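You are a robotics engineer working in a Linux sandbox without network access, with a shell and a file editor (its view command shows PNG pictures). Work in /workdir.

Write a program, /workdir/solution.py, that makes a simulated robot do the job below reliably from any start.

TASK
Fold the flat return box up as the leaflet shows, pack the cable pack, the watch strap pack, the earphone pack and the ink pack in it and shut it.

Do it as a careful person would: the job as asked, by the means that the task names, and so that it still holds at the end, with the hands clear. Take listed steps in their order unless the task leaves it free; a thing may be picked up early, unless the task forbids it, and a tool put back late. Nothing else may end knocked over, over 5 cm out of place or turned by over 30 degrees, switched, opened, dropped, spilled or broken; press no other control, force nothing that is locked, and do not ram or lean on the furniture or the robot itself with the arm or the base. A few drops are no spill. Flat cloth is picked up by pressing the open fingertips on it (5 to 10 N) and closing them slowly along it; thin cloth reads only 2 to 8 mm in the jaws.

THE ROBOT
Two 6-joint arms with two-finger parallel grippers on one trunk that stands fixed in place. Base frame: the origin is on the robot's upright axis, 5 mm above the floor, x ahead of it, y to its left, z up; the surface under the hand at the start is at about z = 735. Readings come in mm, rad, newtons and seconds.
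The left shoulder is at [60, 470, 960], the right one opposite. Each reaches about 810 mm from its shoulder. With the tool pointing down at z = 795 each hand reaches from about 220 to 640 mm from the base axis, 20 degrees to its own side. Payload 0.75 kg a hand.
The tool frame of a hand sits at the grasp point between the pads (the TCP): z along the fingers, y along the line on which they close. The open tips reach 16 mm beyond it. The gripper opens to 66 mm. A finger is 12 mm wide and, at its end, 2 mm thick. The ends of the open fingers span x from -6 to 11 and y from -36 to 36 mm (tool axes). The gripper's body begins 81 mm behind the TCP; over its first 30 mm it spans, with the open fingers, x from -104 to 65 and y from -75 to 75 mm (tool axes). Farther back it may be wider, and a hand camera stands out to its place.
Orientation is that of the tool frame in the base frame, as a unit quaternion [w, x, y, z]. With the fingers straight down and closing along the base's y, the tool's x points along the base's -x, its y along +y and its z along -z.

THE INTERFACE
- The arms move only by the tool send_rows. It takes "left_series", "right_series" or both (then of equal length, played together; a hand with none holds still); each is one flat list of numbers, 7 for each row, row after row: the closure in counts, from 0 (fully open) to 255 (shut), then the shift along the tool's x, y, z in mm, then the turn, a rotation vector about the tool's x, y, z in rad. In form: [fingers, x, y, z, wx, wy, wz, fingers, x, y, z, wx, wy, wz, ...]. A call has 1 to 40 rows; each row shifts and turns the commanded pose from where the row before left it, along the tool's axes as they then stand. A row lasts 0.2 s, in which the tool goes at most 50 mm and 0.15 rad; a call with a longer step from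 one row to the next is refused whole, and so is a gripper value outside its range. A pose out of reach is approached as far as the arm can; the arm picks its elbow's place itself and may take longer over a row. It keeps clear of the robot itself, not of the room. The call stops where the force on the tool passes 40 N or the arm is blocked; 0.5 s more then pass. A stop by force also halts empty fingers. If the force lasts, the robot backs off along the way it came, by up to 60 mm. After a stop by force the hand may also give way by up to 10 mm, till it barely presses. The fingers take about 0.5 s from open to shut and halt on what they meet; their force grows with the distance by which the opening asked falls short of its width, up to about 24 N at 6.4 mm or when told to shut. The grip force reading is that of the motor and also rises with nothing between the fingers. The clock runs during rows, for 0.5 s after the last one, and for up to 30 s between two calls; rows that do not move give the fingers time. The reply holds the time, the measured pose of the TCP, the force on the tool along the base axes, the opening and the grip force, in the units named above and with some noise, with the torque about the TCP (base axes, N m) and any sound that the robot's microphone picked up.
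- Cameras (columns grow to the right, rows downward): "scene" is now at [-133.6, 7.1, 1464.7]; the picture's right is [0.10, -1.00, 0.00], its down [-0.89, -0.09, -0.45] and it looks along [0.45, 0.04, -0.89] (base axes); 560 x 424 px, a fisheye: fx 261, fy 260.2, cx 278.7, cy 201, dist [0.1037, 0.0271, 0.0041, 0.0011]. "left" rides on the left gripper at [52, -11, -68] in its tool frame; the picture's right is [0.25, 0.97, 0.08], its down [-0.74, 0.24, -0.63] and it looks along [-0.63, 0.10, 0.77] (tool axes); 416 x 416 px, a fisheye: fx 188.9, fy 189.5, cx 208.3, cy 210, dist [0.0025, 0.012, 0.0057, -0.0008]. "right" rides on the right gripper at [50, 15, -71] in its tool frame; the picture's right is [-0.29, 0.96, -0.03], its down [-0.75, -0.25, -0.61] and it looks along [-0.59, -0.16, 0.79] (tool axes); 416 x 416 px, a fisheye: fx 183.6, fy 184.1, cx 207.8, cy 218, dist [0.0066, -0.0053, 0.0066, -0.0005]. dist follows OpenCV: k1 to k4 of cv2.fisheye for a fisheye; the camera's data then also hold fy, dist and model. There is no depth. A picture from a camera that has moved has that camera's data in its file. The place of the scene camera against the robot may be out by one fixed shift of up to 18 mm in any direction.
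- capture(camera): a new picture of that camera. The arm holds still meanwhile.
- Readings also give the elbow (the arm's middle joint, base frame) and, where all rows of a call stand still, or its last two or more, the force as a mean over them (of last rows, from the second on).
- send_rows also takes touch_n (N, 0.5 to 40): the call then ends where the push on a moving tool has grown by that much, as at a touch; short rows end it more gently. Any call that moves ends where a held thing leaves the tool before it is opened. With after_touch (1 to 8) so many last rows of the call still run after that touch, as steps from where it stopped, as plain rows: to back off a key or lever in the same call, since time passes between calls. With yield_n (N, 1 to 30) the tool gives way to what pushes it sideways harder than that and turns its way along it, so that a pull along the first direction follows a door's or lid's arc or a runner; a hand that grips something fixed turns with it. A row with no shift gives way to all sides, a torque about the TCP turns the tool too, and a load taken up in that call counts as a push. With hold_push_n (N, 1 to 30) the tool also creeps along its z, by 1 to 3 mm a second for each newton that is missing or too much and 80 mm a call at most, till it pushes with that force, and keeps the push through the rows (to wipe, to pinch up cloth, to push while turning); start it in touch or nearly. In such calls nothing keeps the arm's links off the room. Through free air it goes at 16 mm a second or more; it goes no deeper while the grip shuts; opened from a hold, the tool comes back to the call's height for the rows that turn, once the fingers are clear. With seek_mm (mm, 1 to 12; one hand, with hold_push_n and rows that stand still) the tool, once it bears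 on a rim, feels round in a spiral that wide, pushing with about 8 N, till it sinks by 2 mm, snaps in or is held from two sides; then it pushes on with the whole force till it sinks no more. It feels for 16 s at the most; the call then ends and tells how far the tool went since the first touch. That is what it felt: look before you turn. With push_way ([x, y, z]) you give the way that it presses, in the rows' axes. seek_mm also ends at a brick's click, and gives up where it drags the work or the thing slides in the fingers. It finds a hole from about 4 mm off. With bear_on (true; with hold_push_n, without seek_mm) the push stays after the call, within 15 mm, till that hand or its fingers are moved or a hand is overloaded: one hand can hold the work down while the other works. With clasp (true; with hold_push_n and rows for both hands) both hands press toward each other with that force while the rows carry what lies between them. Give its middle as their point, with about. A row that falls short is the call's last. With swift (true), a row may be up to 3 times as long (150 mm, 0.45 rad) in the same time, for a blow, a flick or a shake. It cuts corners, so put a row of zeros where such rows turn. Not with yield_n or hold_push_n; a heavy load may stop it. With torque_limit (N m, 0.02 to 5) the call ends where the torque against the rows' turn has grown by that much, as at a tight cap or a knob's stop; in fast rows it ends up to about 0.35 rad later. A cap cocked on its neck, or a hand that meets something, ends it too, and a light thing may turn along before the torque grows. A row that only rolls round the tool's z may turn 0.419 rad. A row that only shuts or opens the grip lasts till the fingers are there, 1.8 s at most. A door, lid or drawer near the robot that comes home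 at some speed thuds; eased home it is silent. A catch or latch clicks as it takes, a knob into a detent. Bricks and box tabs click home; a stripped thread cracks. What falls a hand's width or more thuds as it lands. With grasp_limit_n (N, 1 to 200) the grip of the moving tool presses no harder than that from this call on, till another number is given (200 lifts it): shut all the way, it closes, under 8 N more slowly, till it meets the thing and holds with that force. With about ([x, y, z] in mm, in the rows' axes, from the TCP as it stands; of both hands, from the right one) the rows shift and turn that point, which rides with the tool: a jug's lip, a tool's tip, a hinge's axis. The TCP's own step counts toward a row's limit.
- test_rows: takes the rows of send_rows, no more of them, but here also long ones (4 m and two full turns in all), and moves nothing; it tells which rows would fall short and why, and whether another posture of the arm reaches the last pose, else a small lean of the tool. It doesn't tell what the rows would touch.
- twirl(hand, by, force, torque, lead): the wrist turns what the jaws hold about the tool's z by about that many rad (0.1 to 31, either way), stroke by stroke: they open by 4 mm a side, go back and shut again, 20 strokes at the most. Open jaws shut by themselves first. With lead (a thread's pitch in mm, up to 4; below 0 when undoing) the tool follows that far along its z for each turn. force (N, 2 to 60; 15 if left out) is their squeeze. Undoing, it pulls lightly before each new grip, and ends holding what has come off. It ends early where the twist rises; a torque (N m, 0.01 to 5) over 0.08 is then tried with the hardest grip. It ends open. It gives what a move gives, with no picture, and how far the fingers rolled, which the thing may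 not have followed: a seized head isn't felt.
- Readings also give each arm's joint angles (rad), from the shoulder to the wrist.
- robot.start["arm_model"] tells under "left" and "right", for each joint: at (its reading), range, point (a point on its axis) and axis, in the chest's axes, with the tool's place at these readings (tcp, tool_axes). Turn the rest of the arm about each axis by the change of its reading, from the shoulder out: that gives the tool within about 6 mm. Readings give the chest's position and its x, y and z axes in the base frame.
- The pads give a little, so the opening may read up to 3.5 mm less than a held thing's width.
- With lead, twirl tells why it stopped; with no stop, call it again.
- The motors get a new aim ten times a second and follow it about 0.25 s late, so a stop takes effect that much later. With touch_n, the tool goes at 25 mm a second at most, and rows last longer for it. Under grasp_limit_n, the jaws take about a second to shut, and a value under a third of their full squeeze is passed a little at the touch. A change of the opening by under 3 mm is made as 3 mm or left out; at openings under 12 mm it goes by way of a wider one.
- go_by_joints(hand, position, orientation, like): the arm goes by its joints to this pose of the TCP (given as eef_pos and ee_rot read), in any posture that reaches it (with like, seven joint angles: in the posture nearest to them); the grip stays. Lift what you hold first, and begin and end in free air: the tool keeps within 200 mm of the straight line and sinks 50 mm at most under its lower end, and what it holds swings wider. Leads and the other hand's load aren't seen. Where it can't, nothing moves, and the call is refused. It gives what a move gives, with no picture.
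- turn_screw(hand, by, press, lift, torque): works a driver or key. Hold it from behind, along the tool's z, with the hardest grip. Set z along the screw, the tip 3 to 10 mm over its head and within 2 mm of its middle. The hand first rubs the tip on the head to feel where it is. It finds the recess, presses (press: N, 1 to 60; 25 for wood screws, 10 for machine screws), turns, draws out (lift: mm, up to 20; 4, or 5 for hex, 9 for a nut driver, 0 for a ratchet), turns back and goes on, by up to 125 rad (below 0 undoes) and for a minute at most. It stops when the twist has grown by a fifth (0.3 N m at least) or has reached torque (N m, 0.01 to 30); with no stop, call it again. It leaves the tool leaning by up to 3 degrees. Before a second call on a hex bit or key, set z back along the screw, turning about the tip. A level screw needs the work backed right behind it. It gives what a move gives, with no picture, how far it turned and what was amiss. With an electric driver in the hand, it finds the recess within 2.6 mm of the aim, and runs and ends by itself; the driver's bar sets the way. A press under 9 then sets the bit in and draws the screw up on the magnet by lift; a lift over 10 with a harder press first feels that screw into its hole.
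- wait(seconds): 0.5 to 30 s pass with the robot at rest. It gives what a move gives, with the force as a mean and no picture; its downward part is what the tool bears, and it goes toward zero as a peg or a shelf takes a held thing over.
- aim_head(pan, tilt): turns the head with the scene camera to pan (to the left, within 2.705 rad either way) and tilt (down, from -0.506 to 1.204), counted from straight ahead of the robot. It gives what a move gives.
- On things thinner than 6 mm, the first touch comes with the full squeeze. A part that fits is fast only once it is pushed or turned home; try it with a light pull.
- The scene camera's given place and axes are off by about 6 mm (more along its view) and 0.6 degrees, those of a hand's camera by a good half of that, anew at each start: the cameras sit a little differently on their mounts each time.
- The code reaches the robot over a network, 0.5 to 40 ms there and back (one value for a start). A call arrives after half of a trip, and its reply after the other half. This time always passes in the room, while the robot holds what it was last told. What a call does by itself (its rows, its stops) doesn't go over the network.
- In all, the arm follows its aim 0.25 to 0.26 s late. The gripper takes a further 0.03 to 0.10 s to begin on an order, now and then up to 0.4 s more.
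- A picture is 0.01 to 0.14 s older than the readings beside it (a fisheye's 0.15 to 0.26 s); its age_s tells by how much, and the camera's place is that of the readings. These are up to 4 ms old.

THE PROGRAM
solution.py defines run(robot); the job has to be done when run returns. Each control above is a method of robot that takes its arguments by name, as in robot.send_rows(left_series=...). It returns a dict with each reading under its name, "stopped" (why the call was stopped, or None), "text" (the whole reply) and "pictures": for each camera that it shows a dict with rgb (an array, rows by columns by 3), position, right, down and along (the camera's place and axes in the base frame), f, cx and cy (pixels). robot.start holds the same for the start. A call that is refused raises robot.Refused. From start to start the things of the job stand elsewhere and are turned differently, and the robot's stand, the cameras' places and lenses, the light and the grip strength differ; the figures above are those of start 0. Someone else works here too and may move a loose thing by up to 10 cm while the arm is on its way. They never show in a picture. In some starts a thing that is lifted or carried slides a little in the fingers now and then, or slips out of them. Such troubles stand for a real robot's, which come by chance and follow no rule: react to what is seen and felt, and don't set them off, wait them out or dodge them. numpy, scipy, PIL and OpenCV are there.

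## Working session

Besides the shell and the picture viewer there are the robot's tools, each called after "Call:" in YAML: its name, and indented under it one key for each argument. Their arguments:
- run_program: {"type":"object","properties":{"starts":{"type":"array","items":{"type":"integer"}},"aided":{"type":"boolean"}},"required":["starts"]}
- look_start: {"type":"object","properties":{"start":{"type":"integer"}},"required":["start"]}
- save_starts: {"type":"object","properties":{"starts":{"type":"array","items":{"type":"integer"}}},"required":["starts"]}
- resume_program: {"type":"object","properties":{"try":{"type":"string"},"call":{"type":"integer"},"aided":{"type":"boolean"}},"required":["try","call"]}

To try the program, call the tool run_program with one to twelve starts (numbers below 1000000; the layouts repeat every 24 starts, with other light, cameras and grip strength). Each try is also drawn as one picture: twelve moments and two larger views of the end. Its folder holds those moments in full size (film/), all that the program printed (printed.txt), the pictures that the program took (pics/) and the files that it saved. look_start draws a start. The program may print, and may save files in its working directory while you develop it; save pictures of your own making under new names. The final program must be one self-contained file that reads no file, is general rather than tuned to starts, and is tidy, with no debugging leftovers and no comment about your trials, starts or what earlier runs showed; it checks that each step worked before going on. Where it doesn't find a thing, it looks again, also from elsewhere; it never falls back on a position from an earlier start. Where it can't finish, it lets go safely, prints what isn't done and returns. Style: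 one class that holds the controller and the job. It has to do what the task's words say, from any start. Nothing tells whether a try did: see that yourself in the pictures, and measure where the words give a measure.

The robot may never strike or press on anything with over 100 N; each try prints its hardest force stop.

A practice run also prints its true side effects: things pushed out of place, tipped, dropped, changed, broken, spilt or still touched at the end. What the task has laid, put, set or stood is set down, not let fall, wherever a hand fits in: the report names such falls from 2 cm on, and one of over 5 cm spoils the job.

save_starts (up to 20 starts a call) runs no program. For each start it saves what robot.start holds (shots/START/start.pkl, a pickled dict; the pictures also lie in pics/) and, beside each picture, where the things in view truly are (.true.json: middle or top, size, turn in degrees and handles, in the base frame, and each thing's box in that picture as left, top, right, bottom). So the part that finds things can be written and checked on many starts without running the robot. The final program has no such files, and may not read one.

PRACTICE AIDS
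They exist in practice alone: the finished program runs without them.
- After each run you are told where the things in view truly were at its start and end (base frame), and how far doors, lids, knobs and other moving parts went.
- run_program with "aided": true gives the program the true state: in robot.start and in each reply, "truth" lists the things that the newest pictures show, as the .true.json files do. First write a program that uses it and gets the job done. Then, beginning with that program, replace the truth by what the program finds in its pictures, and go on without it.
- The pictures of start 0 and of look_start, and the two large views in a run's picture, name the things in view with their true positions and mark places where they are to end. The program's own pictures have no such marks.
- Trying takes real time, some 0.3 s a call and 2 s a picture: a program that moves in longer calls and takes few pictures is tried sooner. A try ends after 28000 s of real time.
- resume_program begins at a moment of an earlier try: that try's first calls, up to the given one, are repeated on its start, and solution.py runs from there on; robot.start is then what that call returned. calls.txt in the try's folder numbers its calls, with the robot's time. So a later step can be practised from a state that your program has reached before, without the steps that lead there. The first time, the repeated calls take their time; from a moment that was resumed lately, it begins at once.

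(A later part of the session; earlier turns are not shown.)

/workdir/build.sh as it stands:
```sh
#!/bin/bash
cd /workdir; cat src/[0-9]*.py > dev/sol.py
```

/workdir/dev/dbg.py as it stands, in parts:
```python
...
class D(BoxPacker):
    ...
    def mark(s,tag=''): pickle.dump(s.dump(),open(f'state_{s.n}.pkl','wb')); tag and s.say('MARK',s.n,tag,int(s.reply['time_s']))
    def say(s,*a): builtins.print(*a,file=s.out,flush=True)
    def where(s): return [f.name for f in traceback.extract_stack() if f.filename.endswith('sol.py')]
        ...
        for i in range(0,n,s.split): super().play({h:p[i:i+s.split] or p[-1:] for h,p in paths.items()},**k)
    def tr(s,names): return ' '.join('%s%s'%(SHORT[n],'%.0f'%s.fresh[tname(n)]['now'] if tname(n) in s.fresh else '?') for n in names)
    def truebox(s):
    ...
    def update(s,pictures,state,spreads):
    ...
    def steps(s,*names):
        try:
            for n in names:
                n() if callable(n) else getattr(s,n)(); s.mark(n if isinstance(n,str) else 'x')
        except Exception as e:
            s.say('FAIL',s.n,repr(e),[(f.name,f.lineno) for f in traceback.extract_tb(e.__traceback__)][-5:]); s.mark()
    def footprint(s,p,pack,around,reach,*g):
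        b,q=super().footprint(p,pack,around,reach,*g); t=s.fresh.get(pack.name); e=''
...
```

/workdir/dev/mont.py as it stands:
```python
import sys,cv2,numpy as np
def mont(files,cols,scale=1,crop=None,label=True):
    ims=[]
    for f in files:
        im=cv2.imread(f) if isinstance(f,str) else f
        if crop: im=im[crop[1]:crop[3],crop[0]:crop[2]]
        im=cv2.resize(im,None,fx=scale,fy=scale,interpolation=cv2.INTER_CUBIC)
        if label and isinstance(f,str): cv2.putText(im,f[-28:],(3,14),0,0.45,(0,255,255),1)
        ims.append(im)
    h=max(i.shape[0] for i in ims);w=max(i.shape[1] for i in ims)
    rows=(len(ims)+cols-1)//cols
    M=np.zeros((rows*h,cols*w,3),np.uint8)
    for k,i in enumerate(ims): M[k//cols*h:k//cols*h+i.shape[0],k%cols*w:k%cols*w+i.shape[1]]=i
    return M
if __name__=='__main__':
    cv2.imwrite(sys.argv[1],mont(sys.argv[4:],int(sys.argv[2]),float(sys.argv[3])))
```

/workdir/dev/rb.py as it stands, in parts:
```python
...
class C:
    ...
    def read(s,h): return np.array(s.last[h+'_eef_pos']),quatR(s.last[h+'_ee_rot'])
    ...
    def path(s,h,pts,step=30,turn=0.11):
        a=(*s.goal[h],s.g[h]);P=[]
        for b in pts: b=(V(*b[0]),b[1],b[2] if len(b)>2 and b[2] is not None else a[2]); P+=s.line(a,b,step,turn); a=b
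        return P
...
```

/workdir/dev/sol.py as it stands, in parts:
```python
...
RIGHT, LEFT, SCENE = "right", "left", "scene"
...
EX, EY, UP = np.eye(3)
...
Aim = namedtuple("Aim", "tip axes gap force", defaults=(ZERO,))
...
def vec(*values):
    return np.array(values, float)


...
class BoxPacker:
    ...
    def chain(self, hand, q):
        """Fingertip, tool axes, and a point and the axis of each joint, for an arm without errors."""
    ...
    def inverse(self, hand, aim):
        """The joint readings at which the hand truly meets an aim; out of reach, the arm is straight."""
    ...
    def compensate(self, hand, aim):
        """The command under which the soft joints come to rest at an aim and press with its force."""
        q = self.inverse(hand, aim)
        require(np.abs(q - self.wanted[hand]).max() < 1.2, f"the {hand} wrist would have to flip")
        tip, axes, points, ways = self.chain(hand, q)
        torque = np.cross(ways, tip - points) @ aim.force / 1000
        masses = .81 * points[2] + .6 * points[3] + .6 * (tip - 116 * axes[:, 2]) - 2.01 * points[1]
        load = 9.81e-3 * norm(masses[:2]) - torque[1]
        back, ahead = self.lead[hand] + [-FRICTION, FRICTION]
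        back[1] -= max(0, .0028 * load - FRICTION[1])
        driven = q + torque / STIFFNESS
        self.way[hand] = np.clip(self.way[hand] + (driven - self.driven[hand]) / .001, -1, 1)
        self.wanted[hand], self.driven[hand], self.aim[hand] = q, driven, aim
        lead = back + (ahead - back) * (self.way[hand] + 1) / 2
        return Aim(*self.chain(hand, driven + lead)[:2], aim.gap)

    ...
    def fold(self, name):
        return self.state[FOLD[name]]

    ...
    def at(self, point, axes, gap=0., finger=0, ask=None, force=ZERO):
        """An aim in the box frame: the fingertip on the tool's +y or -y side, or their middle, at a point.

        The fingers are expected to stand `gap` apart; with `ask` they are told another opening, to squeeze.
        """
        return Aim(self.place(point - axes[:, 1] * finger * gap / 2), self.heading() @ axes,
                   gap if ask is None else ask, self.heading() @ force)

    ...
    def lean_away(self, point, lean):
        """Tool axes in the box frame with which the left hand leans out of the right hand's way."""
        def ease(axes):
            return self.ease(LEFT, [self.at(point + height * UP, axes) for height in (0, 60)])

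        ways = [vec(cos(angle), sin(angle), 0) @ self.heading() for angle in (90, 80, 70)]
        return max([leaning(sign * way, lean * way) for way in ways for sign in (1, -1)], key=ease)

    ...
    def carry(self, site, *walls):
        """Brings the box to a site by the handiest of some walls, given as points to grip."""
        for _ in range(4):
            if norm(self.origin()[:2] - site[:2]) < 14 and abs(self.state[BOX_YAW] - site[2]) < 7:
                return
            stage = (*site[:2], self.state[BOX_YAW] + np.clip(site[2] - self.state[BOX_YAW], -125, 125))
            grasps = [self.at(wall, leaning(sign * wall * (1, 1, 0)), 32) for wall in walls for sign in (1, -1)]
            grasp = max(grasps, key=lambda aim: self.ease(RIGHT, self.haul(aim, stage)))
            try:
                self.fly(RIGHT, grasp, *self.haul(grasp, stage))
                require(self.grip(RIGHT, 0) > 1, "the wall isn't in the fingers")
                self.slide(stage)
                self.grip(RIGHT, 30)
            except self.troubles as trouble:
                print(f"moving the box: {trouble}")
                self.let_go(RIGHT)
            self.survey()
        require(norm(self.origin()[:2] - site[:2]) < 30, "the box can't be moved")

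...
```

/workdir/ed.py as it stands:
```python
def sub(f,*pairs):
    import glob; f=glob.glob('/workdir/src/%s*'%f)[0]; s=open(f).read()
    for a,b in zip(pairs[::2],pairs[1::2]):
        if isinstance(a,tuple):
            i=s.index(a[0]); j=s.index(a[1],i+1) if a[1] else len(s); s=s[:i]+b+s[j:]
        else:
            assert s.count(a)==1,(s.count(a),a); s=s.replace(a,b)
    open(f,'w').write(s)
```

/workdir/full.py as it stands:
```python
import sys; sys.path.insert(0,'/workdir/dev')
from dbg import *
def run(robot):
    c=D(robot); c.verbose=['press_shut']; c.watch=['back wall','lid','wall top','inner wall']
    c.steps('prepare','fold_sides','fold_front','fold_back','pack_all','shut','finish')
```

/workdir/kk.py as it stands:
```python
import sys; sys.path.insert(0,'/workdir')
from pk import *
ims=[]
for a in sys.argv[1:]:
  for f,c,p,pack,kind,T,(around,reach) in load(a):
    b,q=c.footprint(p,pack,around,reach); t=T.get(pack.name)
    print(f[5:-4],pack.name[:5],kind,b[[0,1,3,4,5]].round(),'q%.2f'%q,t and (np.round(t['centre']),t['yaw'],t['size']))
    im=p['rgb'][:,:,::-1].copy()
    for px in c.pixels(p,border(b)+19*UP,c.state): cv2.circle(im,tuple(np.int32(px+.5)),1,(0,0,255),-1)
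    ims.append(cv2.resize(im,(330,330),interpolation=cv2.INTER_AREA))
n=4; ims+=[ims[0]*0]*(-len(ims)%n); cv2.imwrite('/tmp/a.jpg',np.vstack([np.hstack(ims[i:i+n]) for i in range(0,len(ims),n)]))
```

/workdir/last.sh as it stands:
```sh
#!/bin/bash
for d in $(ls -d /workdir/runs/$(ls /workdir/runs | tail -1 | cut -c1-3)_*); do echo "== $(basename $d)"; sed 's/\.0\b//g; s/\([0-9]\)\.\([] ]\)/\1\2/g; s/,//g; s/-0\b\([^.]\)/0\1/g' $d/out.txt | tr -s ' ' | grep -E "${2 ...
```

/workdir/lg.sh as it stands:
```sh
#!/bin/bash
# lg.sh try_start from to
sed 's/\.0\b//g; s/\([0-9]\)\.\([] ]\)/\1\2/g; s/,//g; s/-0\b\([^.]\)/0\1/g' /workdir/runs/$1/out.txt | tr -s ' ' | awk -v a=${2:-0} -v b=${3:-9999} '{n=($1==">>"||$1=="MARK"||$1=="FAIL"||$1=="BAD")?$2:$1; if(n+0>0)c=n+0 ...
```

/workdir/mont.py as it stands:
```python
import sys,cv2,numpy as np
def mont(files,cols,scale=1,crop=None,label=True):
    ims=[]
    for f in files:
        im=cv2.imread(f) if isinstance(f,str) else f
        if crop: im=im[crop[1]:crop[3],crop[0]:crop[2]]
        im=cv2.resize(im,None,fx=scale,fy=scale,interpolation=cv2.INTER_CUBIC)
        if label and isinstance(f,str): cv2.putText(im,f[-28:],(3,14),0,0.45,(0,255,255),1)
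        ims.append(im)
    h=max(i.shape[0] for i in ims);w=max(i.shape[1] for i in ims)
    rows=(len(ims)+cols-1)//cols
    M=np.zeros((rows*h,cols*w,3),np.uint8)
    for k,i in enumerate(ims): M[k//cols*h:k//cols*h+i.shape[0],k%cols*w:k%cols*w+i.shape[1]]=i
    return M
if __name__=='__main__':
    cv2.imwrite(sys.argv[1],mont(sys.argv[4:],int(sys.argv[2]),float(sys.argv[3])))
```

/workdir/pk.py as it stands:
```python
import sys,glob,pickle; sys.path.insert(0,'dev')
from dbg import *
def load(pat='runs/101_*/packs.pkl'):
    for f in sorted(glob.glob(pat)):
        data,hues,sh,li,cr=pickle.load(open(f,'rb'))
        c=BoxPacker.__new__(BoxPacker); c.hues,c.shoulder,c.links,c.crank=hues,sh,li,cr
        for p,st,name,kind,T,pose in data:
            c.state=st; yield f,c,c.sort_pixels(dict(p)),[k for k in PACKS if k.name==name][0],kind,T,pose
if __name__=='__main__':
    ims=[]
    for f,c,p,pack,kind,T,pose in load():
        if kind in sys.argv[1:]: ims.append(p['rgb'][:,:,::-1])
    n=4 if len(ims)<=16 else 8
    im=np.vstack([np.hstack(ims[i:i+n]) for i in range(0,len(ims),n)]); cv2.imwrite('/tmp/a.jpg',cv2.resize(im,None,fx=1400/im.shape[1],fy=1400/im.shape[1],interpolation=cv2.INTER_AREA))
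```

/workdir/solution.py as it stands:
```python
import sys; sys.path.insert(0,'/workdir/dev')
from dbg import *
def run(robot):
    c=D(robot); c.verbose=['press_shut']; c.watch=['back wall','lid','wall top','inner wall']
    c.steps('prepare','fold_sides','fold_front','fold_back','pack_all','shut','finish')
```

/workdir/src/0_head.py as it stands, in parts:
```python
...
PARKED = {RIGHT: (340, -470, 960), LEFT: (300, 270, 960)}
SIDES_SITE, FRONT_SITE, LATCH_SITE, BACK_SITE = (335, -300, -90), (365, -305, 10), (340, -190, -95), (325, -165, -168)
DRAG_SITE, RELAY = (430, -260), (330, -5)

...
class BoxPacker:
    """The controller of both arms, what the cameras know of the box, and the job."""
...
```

Call:
run_program:
  starts: [28,27,29,30,32,33]
  aided: true

```text
start 28: the program ran to its end; ended at 1117 s after 536 calls; force stops 0; side effects: none; picture: runs/112_start28/film.png
truly, at the start (base frame, mm): flat return box middle [315.0, -120.0, 736.0], turned -89.0 degrees; cable pack middle [302.0, 94.0, 747.0], turned -144.0 degrees; flat return box inside top [317.0, -120.0, 737.0], turned -89.0 degrees; watch strap pack middle [304.0, 173.0, 747.0], turned -143.0 degrees; earphone pack middle [401.0, 97.0, 748.0], turned 105.0 degrees; ink pack middle [412.0, 186.0, 748.0], turned 105.0 degrees; goods tray middle [359.0, 134.0, 740.0], turned 91.0 degrees; flat return box back wall middle [407.0, -118.0, 736.0], turned to -0.0 degrees (shut 90.0, open 0.0); flat return box right side middle [317.0, -229.0, 736.0], turned to 0.0 degrees (shut 90.0, open 0.0); flat return box front wall middle [223.0, -121.0, 736.0], turned to -0.0 degrees (shut 90.0, open 0.0); flat return box left side middle [314.0, -11.0, 736.0], turned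 to 0.0 degrees (shut 90.0, open 0.0); flat return box wall top middle [198.0, -122.0, 736.0], turned to -0.0 degrees (shut 90.0, open 0.0); flat return box right back ear middle [408.0, -227.0, 736.0], turned to 0.0 degrees (shut 90.0, open 0.0); flat return box right front ear middle [223.0, -230.0, 736.0], turned to -0.0 degrees (shut 90.0, open 0.0); flat return box left back ear middle [405.0, -10.0, 736.0], turned to 0.0 degrees (shut 90.0, open 0.0); flat return box inner wall middle [172.0, -122.0, 736.0], turned to 0.0 degrees (shut 90.0, open 0.0)
truly, at the end (base frame, mm): flat return box inside top [311.0, -164.0, 737.0], turned -172.0 degrees; ink pack middle [335.0, -135.0, 747.0], turned 99.0 degrees; goods tray middle [359.0, 134.0, 740.0], turned 91.0 degrees; flat return box back wall middle [320.0, -232.0, 759.0], turned to 87.2 degrees (shut 90.0, open 0.0); red t-shirt middle [546.0, 411.0, 771.0], its own corners (two of the hem, then the upper outer ends) [[478.0, 413.0, 740.0], [540.0, 411.0, 740.0], [586.0, 323.0, 740.0], [485.0, 469.0, 739.0]], the middle of its top edge [650.0, 394.0, 740.0], 19% lying open; flat return box lid middle [311.0, -170.0, 781.0], turned to 92.6 degrees (shut 90.0, open 0.0); returns basket middle [555.0, 403.0, 766.0], turned -86.0 degrees; flat return box right lid wing middle [231.0, -178.0, 764.0], turned to 94.7 degrees (shut 90.0, open 0.0); flat return box right side middle [225.0, -174.0, 759.0], turned to 90.6 degrees (shut 90.0, open 0.0); flat return box left side middle [397.0, -151.0, 759.0], turned to 89.4 degrees (shut 90.0, open 0.0); flat return box wall top middle [302.0, -97.0, 781.0], turned to 87.2 degrees (shut 90.0, open 0.0); flat return box lid flap middle [303.0, -106.0, 763.0], turned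 to 86.9 degrees (shut 90.0, open 0.0); flat return box front wall middle [301.0, -94.0, 759.0], turned to 89.4 degrees (shut 90.0, open 0.0); flat return box inner wall middle [302.0, -101.0, 759.0], turned to 91.9 degrees (shut 90.0, open 0.0)
truly, parts that move: flat return box back wall turns from 90 (shut) to 0 (open) degrees: -0 at the start, -0.8 to 90.6 on the way, 87.2 at the end; flat return box right side turns from 90 (shut) to 0 (open) degrees: 0 at the start, 0 to 148.4 on the way, 90.6 at the end; flat return box front wall turns from 90 (shut) to 0 (open) degrees: -0 at the start, -0.1 to 90.7 on the way, 89.4 at the end; flat return box left side turns from 90 (shut) to 0 (open) degrees: 0 at the start, 0 to 143.8 on the way, 89.4 at the end; flat return box wall top turns from 90 (shut) to 0 (open) degrees: -0 at the start, -0 to 88.7 on the way, 87.2 at the end; flat return box right back ear turns from 90 (shut) to 0 (open) degrees: 0 at the start, -29.1 to 152.6 on the way, 89.4 at the end; flat return box right front ear turns from 90 (shut) to 0 (open) degrees: -0 at the start, -28.4 to 153.2 on the way, 89.6 at the end; flat return box left back ear turns from 90 (shut) to 0 (open) degrees: 0 at the start, -17.2 to 151.9 on the way, 89.3 at the end

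start 27: the program ran to its end; ended at 1125 s after 537 calls; force stops 0; side effects: none; picture: runs/112_start27/film.png
truly, at the start (base frame, mm): flat return box middle [336.0, -150.0, 745.0], turned 178.0 degrees; cable pack middle [326.0, 67.0, 756.0], turned 176.0 degrees; flat return box inside top [336.0, -151.0, 746.0], turned 178.0 degrees; watch strap pack middle [352.0, 150.0, 756.0], turned -91.0 degrees; earphone pack middle [420.0, 80.0, 758.0], turned -179.0 degrees; ink pack middle [449.0, 161.0, 757.0], turned -91.0 degrees; goods tray middle [391.0, 103.0, 749.0], turned 88.0 degrees; flat return box front wall middle [339.0, -58.0, 745.0], turned to -0.0 degrees (shut 90.0, open 0.0); flat return box right front ear middle [230.0, -52.0, 745.0], turned to -0.0 degrees (shut 90.0, open 0.0); flat return box inner wall middle [340.0, -7.0, 745.0], turned to 0.0 degrees (shut 90.0, open 0.0); flat return box wall top middle [340.0, -32.0, 745.0], turned to -0.0 degrees (shut 90.0, open 0.0); flat return box right side middle [227.0, -147.0, 745.0], turned to 0.0 degrees (shut 90.0, open 0.0); flat return box left front ear middle [448.0, -59.0, 745.0], turned to -0.0 degrees (shut 90.0, open 0.0); flat return box right back ear middle [225.0, -238.0, 745.0], turned to 0.0 degrees (shut 90.0, open 0.0); flat return box back wall middle [334.0, -241.0, 745.0], turned to -0.0 degrees (shut 90.0, open 0.0); flat return box left side middle [445.0, -153.0, 745.0], turned to 0.0 degrees (shut 90.0, open 0.0)
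truly, at the end (base frame, mm): flat return box inside top [322.0, -160.0, 746.0], turned -171.0 degrees; ink pack middle [347.0, -132.0, 756.0], turned -81.0 degrees; goods tray middle [389.0, 101.0, 749.0], turned 87.0 degrees; flat return box back wall middle [333.0, -227.0, 767.0], turned to 87.2 degrees (shut 90.0, open 0.0); flat return box lid middle [323.0, -165.0, 790.0], turned to 92.4 degrees (shut 90.0, open 0.0); flat return box right lid wing middle [243.0, -174.0, 773.0], turned to 94.8 degrees (shut 90.0, open 0.0); flat return box right side middle [236.0, -171.0, 767.0], turned to 89.4 degrees (shut 90.0, open 0.0); red t-shirt middle [627.0, 354.0, 780.0], its own corners (two of the hem, then the upper outer ends) [[560.0, 364.0, 748.0], [620.0, 354.0, 749.0], [655.0, 261.0, 750.0], [574.0, 419.0, 748.0]], the middle of its top edge [727.0, 323.0, 749.0], 19% lying open; flat return box left side middle [408.0, -145.0, 767.0], turned to 89.3 degrees (shut 90.0, open 0.0); returns basket middle [635.0, 345.0, 773.0], turned -94.0 degrees; flat return box wall top middle [312.0, -93.0, 790.0], turned to 83.7 degrees (shut 90.0, open 0.0); flat return box lid flap middle [313.0, -101.0, 773.0], turned to 87.1 degrees (shut 90.0, open 0.0); flat return box front wall middle [312.0, -89.0, 767.0], turned to 89.4 degrees (shut 90.0, open 0.0); flat return box inner wall middle [313.0, -96.0, 768.0], turned to 95.3 degrees (shut 90.0, open 0.0)
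truly, parts that move: flat return box front wall turns from 90 (shut) to 0 (open) degrees: -0 at the start, -0.2 to 90.7 on the way, 89.4 at the end; flat return box right front ear turns from 90 (shut) to 0 (open) degrees: -0 at the start, -24.8 to 152.7 on the way, 89.6 at the end; flat return box inner wall turns from 90 (shut) to 0 (open) degrees: 0 at the start, 0 to 129.9 on the way, 95.3 at the end; flat return box wall top turns from 90 (shut) to 0 (open) degrees: -0 at the start, -1.6 to 85.2 on the way, 83.7 at the end; flat return box right side turns from 90 (shut) to 0 (open) degrees: 0 at the start, 0 to 146.8 on the way, 89.4 at the end; flat return box left front ear turns from 90 (shut) to 0 (open) degrees: -0 at the start, -27.8 to 152.5 on the way, 89.6 at the end; flat return box right back ear turns from 90 (shut) to 0 (open) degrees: 0 at the start, -25.2 to 152.6 on the way, 89.3 at the end; flat return box back wall turns from 90 (shut) to 0 (open) degrees: -0 at the start, -0.8 to 90.6 on the way, 87.2 at the end

start 29: the program ran to its end; ended at 1208 s after 570 calls; force stops 0; side effects: none; picture: runs/112_start29/film.png
truly, at the start (base frame, mm): flat return box middle [484.0, -253.0, 734.0], turned 172.0 degrees; cable pack middle [495.0, 126.0, 745.0], turned 126.0 degrees; flat return box inside top [483.0, -255.0, 736.0], turned 172.0 degrees; watch strap pack middle [526.0, 53.0, 745.0], turned 179.0 degrees; earphone pack middle [380.0, 94.0, 746.0], turned 46.0 degrees; ink pack middle [424.0, 45.0, 746.0], turned 153.0 degrees; flat return box right side middle [376.0, -237.0, 734.0], turned to 0.0 degrees (shut 90.0, open 0.0); flat return box back wall middle [470.0, -344.0, 734.0], turned to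 -0.0 degrees (shut 90.0, open 0.0); flat return box front wall middle [497.0, -162.0, 734.0], turned to -0.0 degrees (shut 90.0, open 0.0); flat return box right back ear middle [363.0, -327.0, 734.0], turned to 0.0 degrees (shut 90.0, open 0.0); flat return box wall top middle [501.0, -137.0, 734.0], turned to -0.0 degrees (shut 90.0, open 0.0); flat return box right front ear middle [389.0, -144.0, 734.0], turned to -0.0 degrees (shut 90.0, open 0.0); flat return box left side middle [592.0, -269.0, 734.0], turned to 0.0 degrees (shut 90.0, open 0.0); flat return box inner wall middle [504.0, -111.0, 734.0], turned to 0.0 degrees (shut 90.0, open 0.0); flat return box left back ear middle [578.0, -359.0, 734.0], turned to 0.0 degrees (shut 90.0, open 0.0); flat return box left front ear middle [605.0, -176.0, 734.0], turned to -0.0 degrees (shut 90.0, open 0.0)
truly, at the end (base frame, mm): cable pack middle [357.0, -182.0, 744.0], turned 97.0 degrees; flat return box inside top [320.0, -159.0, 736.0], turned -172.0 degrees; watch strap pack middle [288.0, -190.0, 744.0], turned -82.0 degrees; ink pack middle [339.0, -129.0, 745.0], turned -82.0 degrees; flat return box back wall middle [329.0, -227.0, 757.0], turned to 87.2 degrees (shut 90.0, open 0.0); flat return box right back ear middle [267.0, -230.0, 757.0], turned to 89.4 degrees (shut 90.0, open 0.0); flat return box left back ear middle [389.0, -214.0, 757.0], turned to 89.4 degrees (shut 90.0, open 0.0); goods tray middle [444.0, 80.0, 739.0], turned -77.0 degrees; flat return box lid middle [320.0, -164.0, 779.0], turned to 92.7 degrees (shut 90.0, open 0.0); flat return box right lid wing middle [240.0, -172.0, 762.0], turned to 95.4 degrees (shut 90.0, open 0.0); flat return box right side middle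 [234.0, -168.0, 757.0], turned to 89.5 degrees (shut 90.0, open 0.0); flat return box left lid wing middle [400.0, -151.0, 762.0], turned to 94.3 degrees (shut 90.0, open 0.0); flat return box left side middle [405.0, -146.0, 757.0], turned to 89.5 degrees (shut 90.0, open 0.0); flat return box wall top middle [311.0, -92.0, 779.0], turned to 90.9 degrees (shut 90.0, open 0.0); flat return box front wall middle [310.0, -88.0, 757.0], turned to 89.4 degrees (shut 90.0, open 0.0); flat return box lid flap middle [312.0, -100.0, 761.0], turned to 86.8 degrees (shut 90.0, open 0.0)
truly, parts that move: flat return box right side turns from 90 (shut) to 0 (open) degrees: 0 at the start, 0 to 147.5 on the way, 89.5 at the end; flat return box back wall turns from 90 (shut) to 0 (open) degrees: -0 at the start, -0.7 to 90.6 on the way, 87.2 at the end; flat return box front wall turns from 90 (shut) to 0 (open) degrees: -0 at the start, -0.1 to 90.6 on the way, 89.4 at the end; flat return box right back ear turns from 90 (shut) to 0 (open) degrees: 0 at the start, -32 to 152.6 on the way, 89.4 at the end; flat return box wall top turns from 90 (shut) to 0 (open) degrees: -0 at the start, -0 to 92.4 on the way, 90.9 at the end; flat return box right front ear turns from 90 (shut) to 0 (open) degrees: -0 at the start, -32.1 to 152.1 on the way, 89.6 at the end; flat return box left side turns from 90 (shut) to 0 (open) degrees: 0 at the start, 0 to 141.4 on the way, 89.5 at the end; flat return box inner wall turns from 90 (shut) to 0 (open) degrees: 0 at the start, -0.3 to 124.1 on the way, 88.2 at the end

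start 30: the program ran to its end; ended at 1131 s after 547 calls; force stops 0; side effects: none; picture: runs/112_start30/film.png
truly, at the start (base frame, mm): flat return box middle [459.0, -269.0, 747.0], turned -112.0 degrees; cable pack middle [463.0, 124.0, 758.0], turned 50.0 degrees; flat return box inside top [461.0, -270.0, 748.0], turned -112.0 degrees; watch strap pack middle [453.0, 68.0, 758.0], turned -122.0 degrees; earphone pack middle [364.0, 31.0, 759.0], turned 94.0 degrees; ink pack middle [367.0, 121.0, 759.0], turned -22.0 degrees; goods tray middle [408.0, 93.0, 752.0], turned -82.0 degrees; flat return box wall top middle [350.0, -226.0, 747.0], turned to -0.0 degrees (shut 90.0, open 0.0); flat return box inner wall middle [326.0, -217.0, 747.0], turned to 0.0 degrees (shut 90.0, open 0.0); flat return box front wall middle [374.0, -236.0, 747.0], turned to -0.0 degrees (shut 90.0, open 0.0); flat return box left front ear middle [412.0, -133.0, 747.0], turned to -0.0 degrees (shut 90.0, open 0.0); flat return box right front ear middle [331.0, -336.0, 747.0], turned to -0.0 degrees (shut 90.0, open 0.0); flat return box left side middle [499.0, -168.0, 747.0], turned to 0.0 degrees (shut 90.0, open 0.0); flat return box right side middle [419.0, -371.0, 747.0], turned to 0.0 degrees (shut 90.0, open 0.0); flat return box back wall middle [545.0, -303.0, 747.0], turned to -0.0 degrees (shut 90.0, open 0.0); flat return box left back ear middle [584.0, -202.0, 747.0], turned to 0.0 degrees (shut 90.0, open 0.0)
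truly, at the end (base frame, mm): cable pack middle [353.0, -195.0, 757.0], turned 98.0 degrees; flat return box inside top [315.0, -171.0, 748.0], turned -172.0 degrees; watch strap pack middle [282.0, -203.0, 757.0], turned -82.0 degrees; ink pack middle [338.0, -144.0, 758.0], turned 98.0 degrees; goods tray middle [406.0, 89.0, 752.0], turned -83.0 degrees; flat return box back wall middle [324.0, -239.0, 770.0], turned to 87.2 degrees (shut 90.0, open 0.0); flat return box right back ear middle [263.0, -243.0, 770.0], turned to 89.3 degrees (shut 90.0, open 0.0); flat return box left back ear middle [384.0, -226.0, 770.0], turned to 89.3 degrees (shut 90.0, open 0.0); flat return box lid middle [316.0, -177.0, 792.0], turned to 92.6 degrees (shut 90.0, open 0.0); flat return box right lid wing middle [235.0, -185.0, 775.0], turned to 93.2 degrees (shut 90.0, open 0.0); flat return box right side middle [229.0, -181.0, 770.0], turned to 89.4 degrees (shut 90.0, open 0.0); flat return box left lid wing middle [395.0, -163.0, 775.0], turned to 94.7 degrees (shut 90.0, open 0.0); flat return box left side middle [400.0, -158.0, 770.0], turned to 89.4 degrees (shut 90.0, open 0.0); flat return box wall top middle [306.0, -104.0, 792.0], turned to 88.3 degrees (shut 90.0, open 0.0); flat return box lid flap middle [307.0, -112.0, 774.0], turned to 86.9 degrees (shut 90.0, open 0.0); flat return box inner wall middle [306.0, -108.0, 770.0], turned to 90.8 degrees (shut 90.0, open 0.0)
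truly, parts that move: flat return box wall top turns from 90 (shut) to 0 (open) degrees: -0 at the start, -2.6 to 89.8 on the way, 88.3 at the end; flat return box inner wall turns from 90 (shut) to 0 (open) degrees: 0 at the start, -0.1 to 126.8 on the way, 90.8 at the end; flat return box front wall turns from 90 (shut) to 0 (open) degrees: -0 at the start, -0.1 to 90.7 on the way, 89.3 at the end; flat return box left front ear turns from 90 (shut) to 0 (open) degrees: -0 at the start, -19 to 152.6 on the way, 89.6 at the end; flat return box right front ear turns from 90 (shut) to 0 (open) degrees: -0 at the start, -28.7 to 153.3 on the way, 89.6 at the end; flat return box left side turns from 90 (shut) to 0 (open) degrees: 0 at the start, 0 to 144.6 on the way, 89.4 at the end; flat return box right side turns from 90 (shut) to 0 (open) degrees: 0 at the start, 0 to 146.8 on the way, 89.4 at the end; flat return box back wall turns from 90 (shut) to 0 (open) degrees: -0 at the start, -1.2 to 90.6 on the way, 87.2 at the end

start 32: the program ran to its end; ended at 1217 s after 597 calls; force stops 0; side effects: none; picture: runs/112_start32/film.png
truly, at the start (base frame, mm): flat return box middle [325.0, -179.0, 733.0], turned -75.0 degrees; cable pack middle [336.0, 156.0, 745.0], turned -7.0 degrees; flat return box inside top [326.0, -178.0, 735.0], turned -75.0 degrees; watch strap pack middle [358.0, 96.0, 744.0], turned -84.0 degrees; earphone pack middle [456.0, 136.0, 746.0], turned -121.0 degrees; ink pack middle [392.0, 200.0, 746.0], turned -54.0 degrees; flat return box back wall middle [413.0, -155.0, 733.0], turned to -0.0 degrees (shut 90.0, open 0.0); goods tray middle [383.0, 143.0, 738.0], turned 118.0 degrees; flat return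 box left back ear middle [384.0, -50.0, 733.0], turned to 0.0 degrees (shut 90.0, open 0.0); flat return box lid middle [497.0, -132.0, 733.0], turned to -0.0 degrees (shut 90.0, open 0.0); flat return box right back ear middle [441.0, -260.0, 733.0], turned to 0.0 degrees (shut 90.0, open 0.0); flat return box left side middle [296.0, -73.0, 733.0], turned to 0.0 degrees (shut 90.0, open 0.0); flat return box left lid wing middle [473.0, -36.0, 733.0], turned to 0.0 degrees (shut 90.0, open 0.0); flat return box right side middle [353.0, -284.0, 733.0], turned to 0.0 degrees (shut 90.0, open 0.0); flat return box right lid wing middle [525.0, -227.0, 733.0], turned to 0.0 degrees (shut 90.0, open 0.0); flat return box front wall middle [236.0, -203.0, 733.0], turned to -0.0 degrees (shut 90.0, open 0.0)
truly, at the end (base frame, mm): flat return box inside top [329.0, -160.0, 735.0], turned -174.0 degrees; ink pack middle [352.0, -132.0, 745.0], turned -84.0 degrees; goods tray middle [379.0, 143.0, 738.0], turned 116.0 degrees; flat return box back wall middle [336.0, -228.0, 756.0], turned to 87.2 degrees (shut 90.0, open 0.0); flat return box lid middle [329.0, -165.0, 778.0], turned to 92.7 degrees (shut 90.0, open 0.0); red t-shirt middle [593.0, 399.0, 768.0], its own corners (two of the hem, then the upper outer ends) [[525.0, 401.0, 737.0], [586.0, 399.0, 737.0], [633.0, 312.0, 737.0], [531.0, 457.0, 736.0]], the middle of its top edge [696.0, 383.0, 737.0], 19% lying open; flat return box right lid wing middle [249.0, -171.0, 761.0], turned to 95.2 degrees (shut 90.0, open 0.0); returns basket middle [602.0, 392.0, 762.0], turned -86.0 degrees; flat return box right side middle [243.0, -167.0, 756.0], turned to 90.3 degrees (shut 90.0, open 0.0); flat return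 box left side middle [414.0, -149.0, 756.0], turned to 90.5 degrees (shut 90.0, open 0.0); flat return box wall top middle [321.0, -93.0, 778.0], turned to 90.8 degrees (shut 90.0, open 0.0); flat return box front wall middle [321.0, -89.0, 756.0], turned to 89.4 degrees (shut 90.0, open 0.0); flat return box inner wall middle [322.0, -96.0, 756.0], turned to 88.3 degrees (shut 90.0, open 0.0); flat return box lid flap middle [322.0, -101.0, 760.0], turned to 86.8 degrees (shut 90.0, open 0.0)
truly, parts that move: flat return box back wall turns from 90 (shut) to 0 (open) degrees: -0 at the start, -1.8 to 90.6 on the way, 87.2 at the end; flat return box left back ear turns from 90 (shut) to 0 (open) degrees: 0 at the start, -11.5 to 157.8 on the way, 89.4 at the end; flat return box lid turns from 90 (shut) to 0 (open) degrees: -0 at the start, -1.6 to 94.1 on the way, 92.7 at the end; flat return box right back ear turns from 90 (shut) to 0 (open) degrees: 0 at the start, -14.4 to 151.1 on the way, 89.4 at the end; flat return box left side turns from 90 (shut) to 0 (open) degrees: 0 at the start, 0 to 141.5 on the way, 90.5 at the end; flat return box left lid wing turns from 90 (shut) to 0 (open) degrees: 0 at the start, 0 to 172 on the way, 94.5 at the end; flat return box right side turns from 90 (shut) to 0 (open) degrees: 0 at the start, 0 to 141.3 on the way, 90.3 at the end; flat return box right lid wing turns from 90 (shut) to 0 (open) degrees: 0 at the start, 0 to 172 on the way, 95.2 at the end

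start 33: the program ran to its end; ended at 696 s after 333 calls; force stops 0; side effects: flat box front is still touched; flat box roll is still touched; picture: runs/112_start33/film.png
truly, at the start (base frame, mm): flat return box middle [369.0, -105.0, 738.0], turned -104.0 degrees; cable pack middle [306.0, 94.0, 749.0], turned -79.0 degrees; flat return box inside top [371.0, -106.0, 739.0], turned -104.0 degrees; watch strap pack middle [308.0, 174.0, 749.0], turned 147.0 degrees; earphone pack middle [417.0, 98.0, 750.0], turned -119.0 degrees; ink pack middle [388.0, 170.0, 750.0], turned 52.0 degrees; goods tray middle [352.0, 139.0, 742.0], turned 89.0 degrees; flat return box front wall middle [280.0, -83.0, 738.0], turned to -0.0 degrees (shut 90.0, open 0.0); flat return box wall top middle [255.0, -77.0, 738.0], turned to -0.0 degrees (shut 90.0, open 0.0); flat return box inner wall middle [230.0, -71.0, 738.0], turned to 0.0 degrees (shut 90.0, open 0.0); flat return box left front ear middle [304.0, 23.0, 738.0], turned to -0.0 degrees (shut 90.0, open 0.0); flat return box right front ear middle [252.0, -189.0, 738.0], turned to -0.0 degrees (shut 90.0, open 0.0); flat return box left side middle [396.0, 1.0, 738.0], turned to 0.0 degrees (shut 90.0, open 0.0); flat return box right side middle [343.0, -211.0, 738.0], turned to 0.0 degrees (shut 90.0, open 0.0); flat return box back wall middle [458.0, -127.0, 738.0], turned to -0.0 degrees (shut 90.0, open 0.0); flat return box left back ear middle [484.0, -22.0, 738.0], turned to 0.0 degrees (shut 90.0, open 0.0)
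truly, at the end (base frame, mm): flat return box middle [329.0, -162.0, 738.0], turned -169.0 degrees; cable pack middle [305.0, 101.0, 749.0], turned -80.0 degrees; flat return box inside top [329.0, -164.0, 740.0], turned -169.0 degrees; watch strap pack middle [309.0, 181.0, 749.0], turned 145.0 degrees; earphone pack middle [415.0, 102.0, 750.0], turned -121.0 degrees; ink pack middle [389.0, 175.0, 750.0], turned 50.0 degrees; flat return box inner wall middle [316.0, -101.0, 762.0], turned to 98.8 degrees (shut 90.0, open 0.0); flat return box front wall middle [315.0, -94.0, 760.0], turned to 89.4 degrees (shut 90.0, open 0.0); flat return box wall top middle [316.0, -97.0, 783.0], turned to 80.2 degrees (shut 90.0, open 0.0); flat return box left side middle [414.0, -145.0, 761.0], turned to 89.4 degrees (shut 90.0, open 0.0); flat return box back wall middle [346.0, -248.0, 752.0], turned to 36.7 degrees (shut 90.0, open 0.0); flat return box left front ear middle [373.0, -86.0, 761.0], turned to 89.6 degrees (shut 90.0, open 0.0); flat return box left back ear middle [402.0, -215.0, 761.0], turned to 87.7 degrees (shut 90.0, open 0.0); flat return box right side middle [244.0, -179.0, 761.0], turned to 91.1 degrees (shut 90.0, open 0.0); flat return box right back ear middle [282.0, -239.0, 760.0], turned to 88.8 degrees (shut 90.0, open 0.0); flat return box lid flap middle [372.0, -380.0, 853.0], turned to 0.1 degrees (shut 90.0, open 0.0)
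truly, parts that move: flat return box front wall turns from 90 (shut) to 0 (open) degrees: -0 at the start, -0 to 90.6 on the way, 89.4 at the end; flat return box wall top turns from 90 (shut) to 0 (open) degrees: -0 at the start, -0.1 to 86.1 on the way, 80.2 at the end; flat return box inner wall turns from 90 (shut) to 0 (open) degrees: 0 at the start, -0.1 to 123.5 on the way, 98.8 at the end; flat return box left front ear turns from 90 (shut) to 0 (open) degrees: -0 at the start, -11.4 to 161.3 on the way, 89.6 at the end; flat return box right front ear turns from 90 (shut) to 0 (open) degrees: -0 at the start, -28.5 to 153.3 on the way, 89.6 at the end; flat return box left side turns from 90 (shut) to 0 (open) degrees: 0 at the start, 0 to 141.7 on the way, 89.4 at the end; flat return box right side turns from 90 (shut) to 0 (open) degrees: 0 at the start, 0 to 148.5 on the way, 91.1 at the end; flat return box back wall turns from 90 (shut) to 0 (open) degrees: -0 at the start, -2 to 80.4 on the way, 36.7 at the end
```

```bash
cd /workdir; ./last.sh 60 'finish|FAIL|BAD|>>|:' | grep -v 'LEFT$' | cut -c1-200
```

```text
== 112_start27
 >> 226 send heard: click click
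MARK 537 finish 1125
== 112_start28
 >> 212 send heard: click click
 BAD 237 survey 50/57
earphone pack: a finger is blocked
MARK 536 finish 1117
== 112_start29
 >> 229 send heard: click click
MARK 570 finish 1208
== 112_start30
 >> 224 send heard: click click
MARK 547 finish 1131
== 112_start32
inner wall: its edge isn't in the fingers
 >> 236 send heard: click click
earphone pack: it slipped from the fingers
MARK 597 finish 1216
== 112_start33
 >> 243 send heard: click click
 BAD 267 survey 108/30
 >> 307 send left hand out of reach approached as far as the arm can: row 6 (row 6: joint 2 at its end (1 is at the shoulder); short by 20 m
 >> 310 send left hand out of reach approached as far as the arm can: row 2 (row 2: joint 2 at its end (1 is at the shoulder); short by 21 m
 >> 313 send left hand out of reach approached as far as the arm can: row 2 (row 2: joint 2 at its end (1 is at the shoulder); short by 9 mm
 >> 316 send left hand out of reach approached as far as the arm can: row 2 (row 2: joint 2 at its end (1 is at the shoulder); short by 11 m
 >> 319 send left hand out of reach approached as far as the arm can: row 2 (row 2: joint 2 at its end (1 is at the shoulder); short by 11 m
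 >> 322 send left hand out of reach approached as far as the arm can: row 2 (row 2: joint 2 at its end (1 is at the shoulder); short by 10 m
 >> 325 send left hand out of reach approached as far as the arm can: row 2 (row 2: joint 2 at its end (1 is at the shoulder); short by 17 m
 >> 328 send left hand out of reach approached as far as the arm can: row 2 (row 2: joint 2 at its end (1 is at the shoulder); short by 7 mm
 >> 331 send left hand out of reach approached as far as the arm can: row 2 (row 2: joint 2 at its end (1 is at the shoulder); short by 11 m
FAIL 333 RuntimeError("a hand doesn't get where it should") [('hold_down' 927) ('go' 458) ('play' 37) ('play' 454) ('require' 253)]
```

```bash
cd /workdir && cat > st.py <<'E'
import sys,glob,pickle; sys.path.insert(0,'/workdir/dev')
from dbg import *
def state(run,n):
    c=BoxPacker.__new__(BoxPacker); c.__dict__.update(pickle.load(open(f'/workdir/runs/{run}/state_{n}.pkl','rb'))); return c
def marks(run): return sorted(int(f.split('_')[-1][:-4]) for f in glob.glob(f'/workdir/runs/{run}/state_*.pkl'))
E
cat > t16.py <<'E'
from st import *
np.set_printoptions(precision=2)
for run in sorted(f[5:] for f in glob.glob('runs/11[02]_*')):
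    n=[n for n in marks(run) if state(run,n).fold('back wall')>25][0]; c=state(run,n); out=[]
    for y,lean in((15,42),(15,36),(0,36),(-10,32)):
        p=vec(0,y,2.5); aim=c.at(p,c.lean_away(p,lean),force=-22*UP); c.wanted[LEFT]=c.inverse(LEFT,aim); c.compensate(LEFT,aim); out.append(c.driven[LEFT][1:3])
    print(run,n,*out)
print(c.limits.T)
E
python t16.py; ./lg.sh 112_start28 222 250;  ./lg.sh 112_start33 252 306; python mont.py /tmp/a.jpg 2 .9 runs/112_start28/p0237_right.jpg runs/112_start33/p0267_right.jpg
```

```text
110_start25 278 [1.22 0.84] [1.28 0.65] [1.19 0.84] [1.18 0.83]
110_start26 302 [1.18 0.91] [1.23 0.74] [1.15 0.91] [1.14 0.9 ]
110_start27 305 [1.19 0.9 ] [1.24 0.73] [1.16 0.9 ] [1.15 0.89]
110_start28 269 [1.2  0.89] [1.26 0.73] [1.18 0.89] [1.17 0.88]
112_start27 283 [1.19 0.9 ] [1.24 0.73] [1.16 0.9 ] [1.15 0.89]
112_start28 272 [1.2 0.9] [1.25 0.74] [1.17 0.9 ] [1.16 0.9 ]
112_start29 288 [1.23 0.87] [1.29 0.69] [1.2  0.87] [1.19 0.86]
112_start30 280 [1.21 0.84] [1.28 0.66] [1.19 0.84] [1.18 0.83]
112_start32 316 [1.21 0.9 ] [1.26 0.74] [1.18 0.9 ] [1.17 0.89]
112_start33 302 [1.25 0.79] [1.33 0.58] [1.23 0.79] [1.22 0.78]
[[-3.05 -1.82  0.03 -3.05 -1.83 -3.05]
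 [ 3.05  1.22  3.11  3.05  2.2   3.05]]
230 496s [ 322 -165 -167] e -3 -1 0 151/1
 BAD 237 survey 50/57
239 513s [ 325 -164 -167] e 0 0 0 236/6
252 530s [ 342 -205 -94] e 1 -1 0 128/20 fw=88(89) wt=84(85) iw=95(94) lbe=-10(-1)
MARK 252 fold_front 530
260 549s [ 332 -170 -167] e -1 0 0 138/17 lbe=-10(-1)
 BAD 267 survey 108/30
269 567s [ 332 -168 -167] e -1 2 0 301/5 lbe=-10(-1)
280 598s [ 334 -168 -167] e 1 1 0 126/12 rbe=89(89) lbe=-9(-1)
291 628s [ 333 -167 -167] e 0 1 0 178/0 lbe=92(89)
302 662s [ 331 -171 -167] e -1 -1 0 130/0 wt=84(80) iw=95(99) bw=37(37)
```

View /tmp/a.jpg

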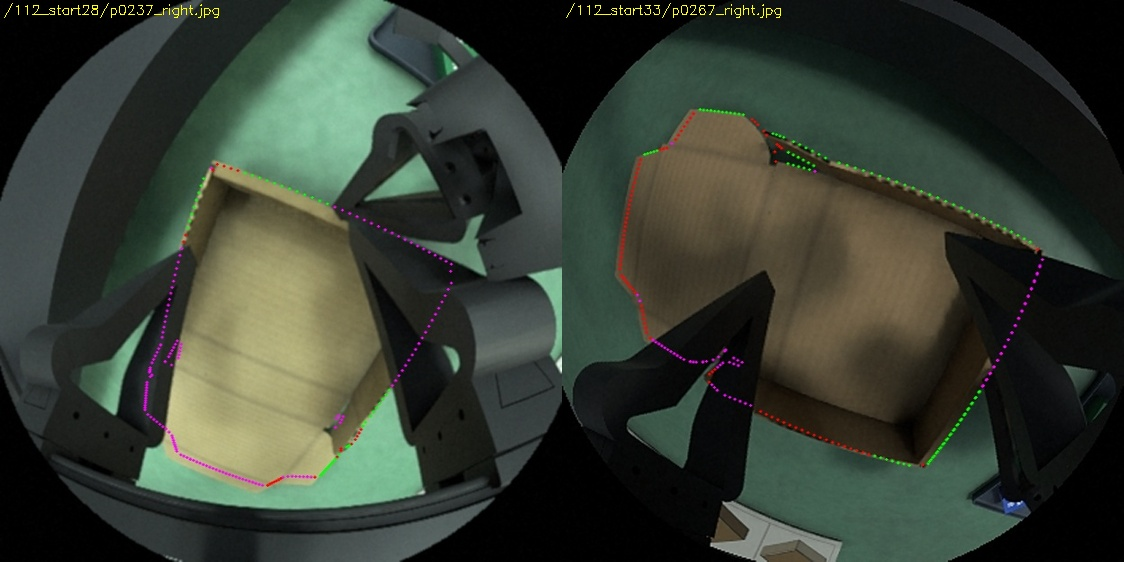

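```bash
cd /workdir && python - <<'E'
from ed import sub
sub(0,"(325, -165, -168)","(322, -148, -168)","(430, -260), (330, -5)","(430, -260), (330, 0)")
sub(1,"return Aim(*self.chain(hand, driven + lead)[:2], aim.gap)","return Aim(*self.chain(hand, np.clip(driven + lead, *(self.limits + (.005, -.005)).T))[:2], aim.gap)")
sub(3,"site[:2]) < 14 and","site[:2]) < 12 and")
s=open('/workdir/dev/dbg.py').read()
s=s.replace("    def tr(s,names)","""    def compensate(s,h,aim):
        r=super().compensate(h,aim); q=s.driven[h]; m=np.minimum(s.limits[:,1]-q,q-s.limits[:,0]); m[2]=min(m[2],(q[2]-s.crank)/4); m[4]=min(m[4],q[4]/4)
        if m.min()<.035:
            key=(h,int(m.argmin()),[x for x in s.where() if x not in('play','go','fly','grip','<lambda>','settle','<listcomp>','<dictcomp>')][-1]); T=s.__dict__.setdefault('tight',{}); T[key]=min(T.get(key,9),round(float(m.min()),3))
        return r
    def tr(s,names)""")
s=s.replace("[-5:]); s.mark()","[-5:]); s.mark()\n        s.say('TIGHT',s.__dict__.get('tight'))")
open('/workdir/dev/dbg.py','w').write(s)
E
./build.sh; ./lg.sh 112_start32 440 520 | cut -c1-120; ./lg.sh 112_start28 330 490 | cut -c1-120; python mont.py /tmp/a.jpg 3 .7 $(ls runs/112_start28/p023*.jpg runs/112_start28/p025*.jpg)
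```

```text
457 971s watch [32 33] [29 61]
461 981s [ 320 -162 -172] e 0 0 0 186/1 wt=85(79) iw=95(100)
 >> 470 send stopped in row 8 (left hand): LEFT
earphone pack: it slipped from the fingers
509 1053s earph [ 22 -24] [42 46]
513 1063s [ 319 -161 -172] e -1 0 0 198/0 wt=85(79) iw=95(100) lbe=85(90)
333 759s [ 317 -162 -170] e -2 0 0 200/0 wt=84(79) iw=95(100) flap=70(69)
MARK 334 fold_back 766
 336 cable s [305 100 36 38 66] q0.04 e -2 3 a0 s0 -3
338 773s [ 318 -166 -170] e -2 -2 0 207/0 wt=84(79) iw=95(100)
 359 cable r [316 11 -1 31 69] q0.09 e -19 17 a-90 s-7 -0
 373 cable r [ 363 -186 100 38 63] q0.18 e 0 -1 a1 s0 -6
373 827s cable [-40 28] [38 63]
377 836s [ 318 -166 -170] e -2 -1 1 208/0 wt=84(79) iw=95(100)
 411 watch r [ 285 -200 101 32 67] q0.18 e -2 0 a2 s0 -3
411 889s watch [38 28] [32 67]
415 899s [ 318 -165 -170] e -1 -1 1 211/0 wt=84(79) iw=95(100)
earphone pack: a finger is blocked
459 967s earph [ 28 -18] [45 50]
463 977s [ 318 -166 -170] e -2 -1 1 208/0 wt=84(79) iw=95(100)
```

```bash
cd /workdir && python kk.py 'runs/112_start28/k04[1-5]*' | cut -c13-; cp full.py solution.py
```

```text
k0411 watch right [ 285. -200.  101.   32.   67.] q0.18 (array([ 283., -202.,  746.]), -81.0, [32.0, 70.0, 18.0])
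k0413 earph scene [396.  96.  24.  37.  48.] q0.10 (array([401.,  96., 748.]), 105.0, [45.0, 54.0, 20.0])
k0420 earph left [396.  96.  14.  40.  46.] q0.33 (array([401.,  96., 748.]), 105.0, [45.0, 54.0, 20.0])
k0428 earph left [404.  97. 106.  47.  56.] q0.44 (array([402.,  95., 748.]), 105.0, [45.0, 54.0, 20.0])
k0430 earph left [405.  99. 106.  47.  54.] q0.36 (array([402.,  95., 748.]), 105.0, [45.0, 54.0, 20.0])
k0446 earph right [330.  -3.  90.  46.  54.] q0.28 (array([327.,  -6., 744.]), 89.0, [45.0, 54.0, 20.0])
k0459 earph right [ 287. -152.  100.   45.   50.] q0.27 (array([ 281., -154.,  747.]), 100.0, [45.0, 54.0, 20.0])
```

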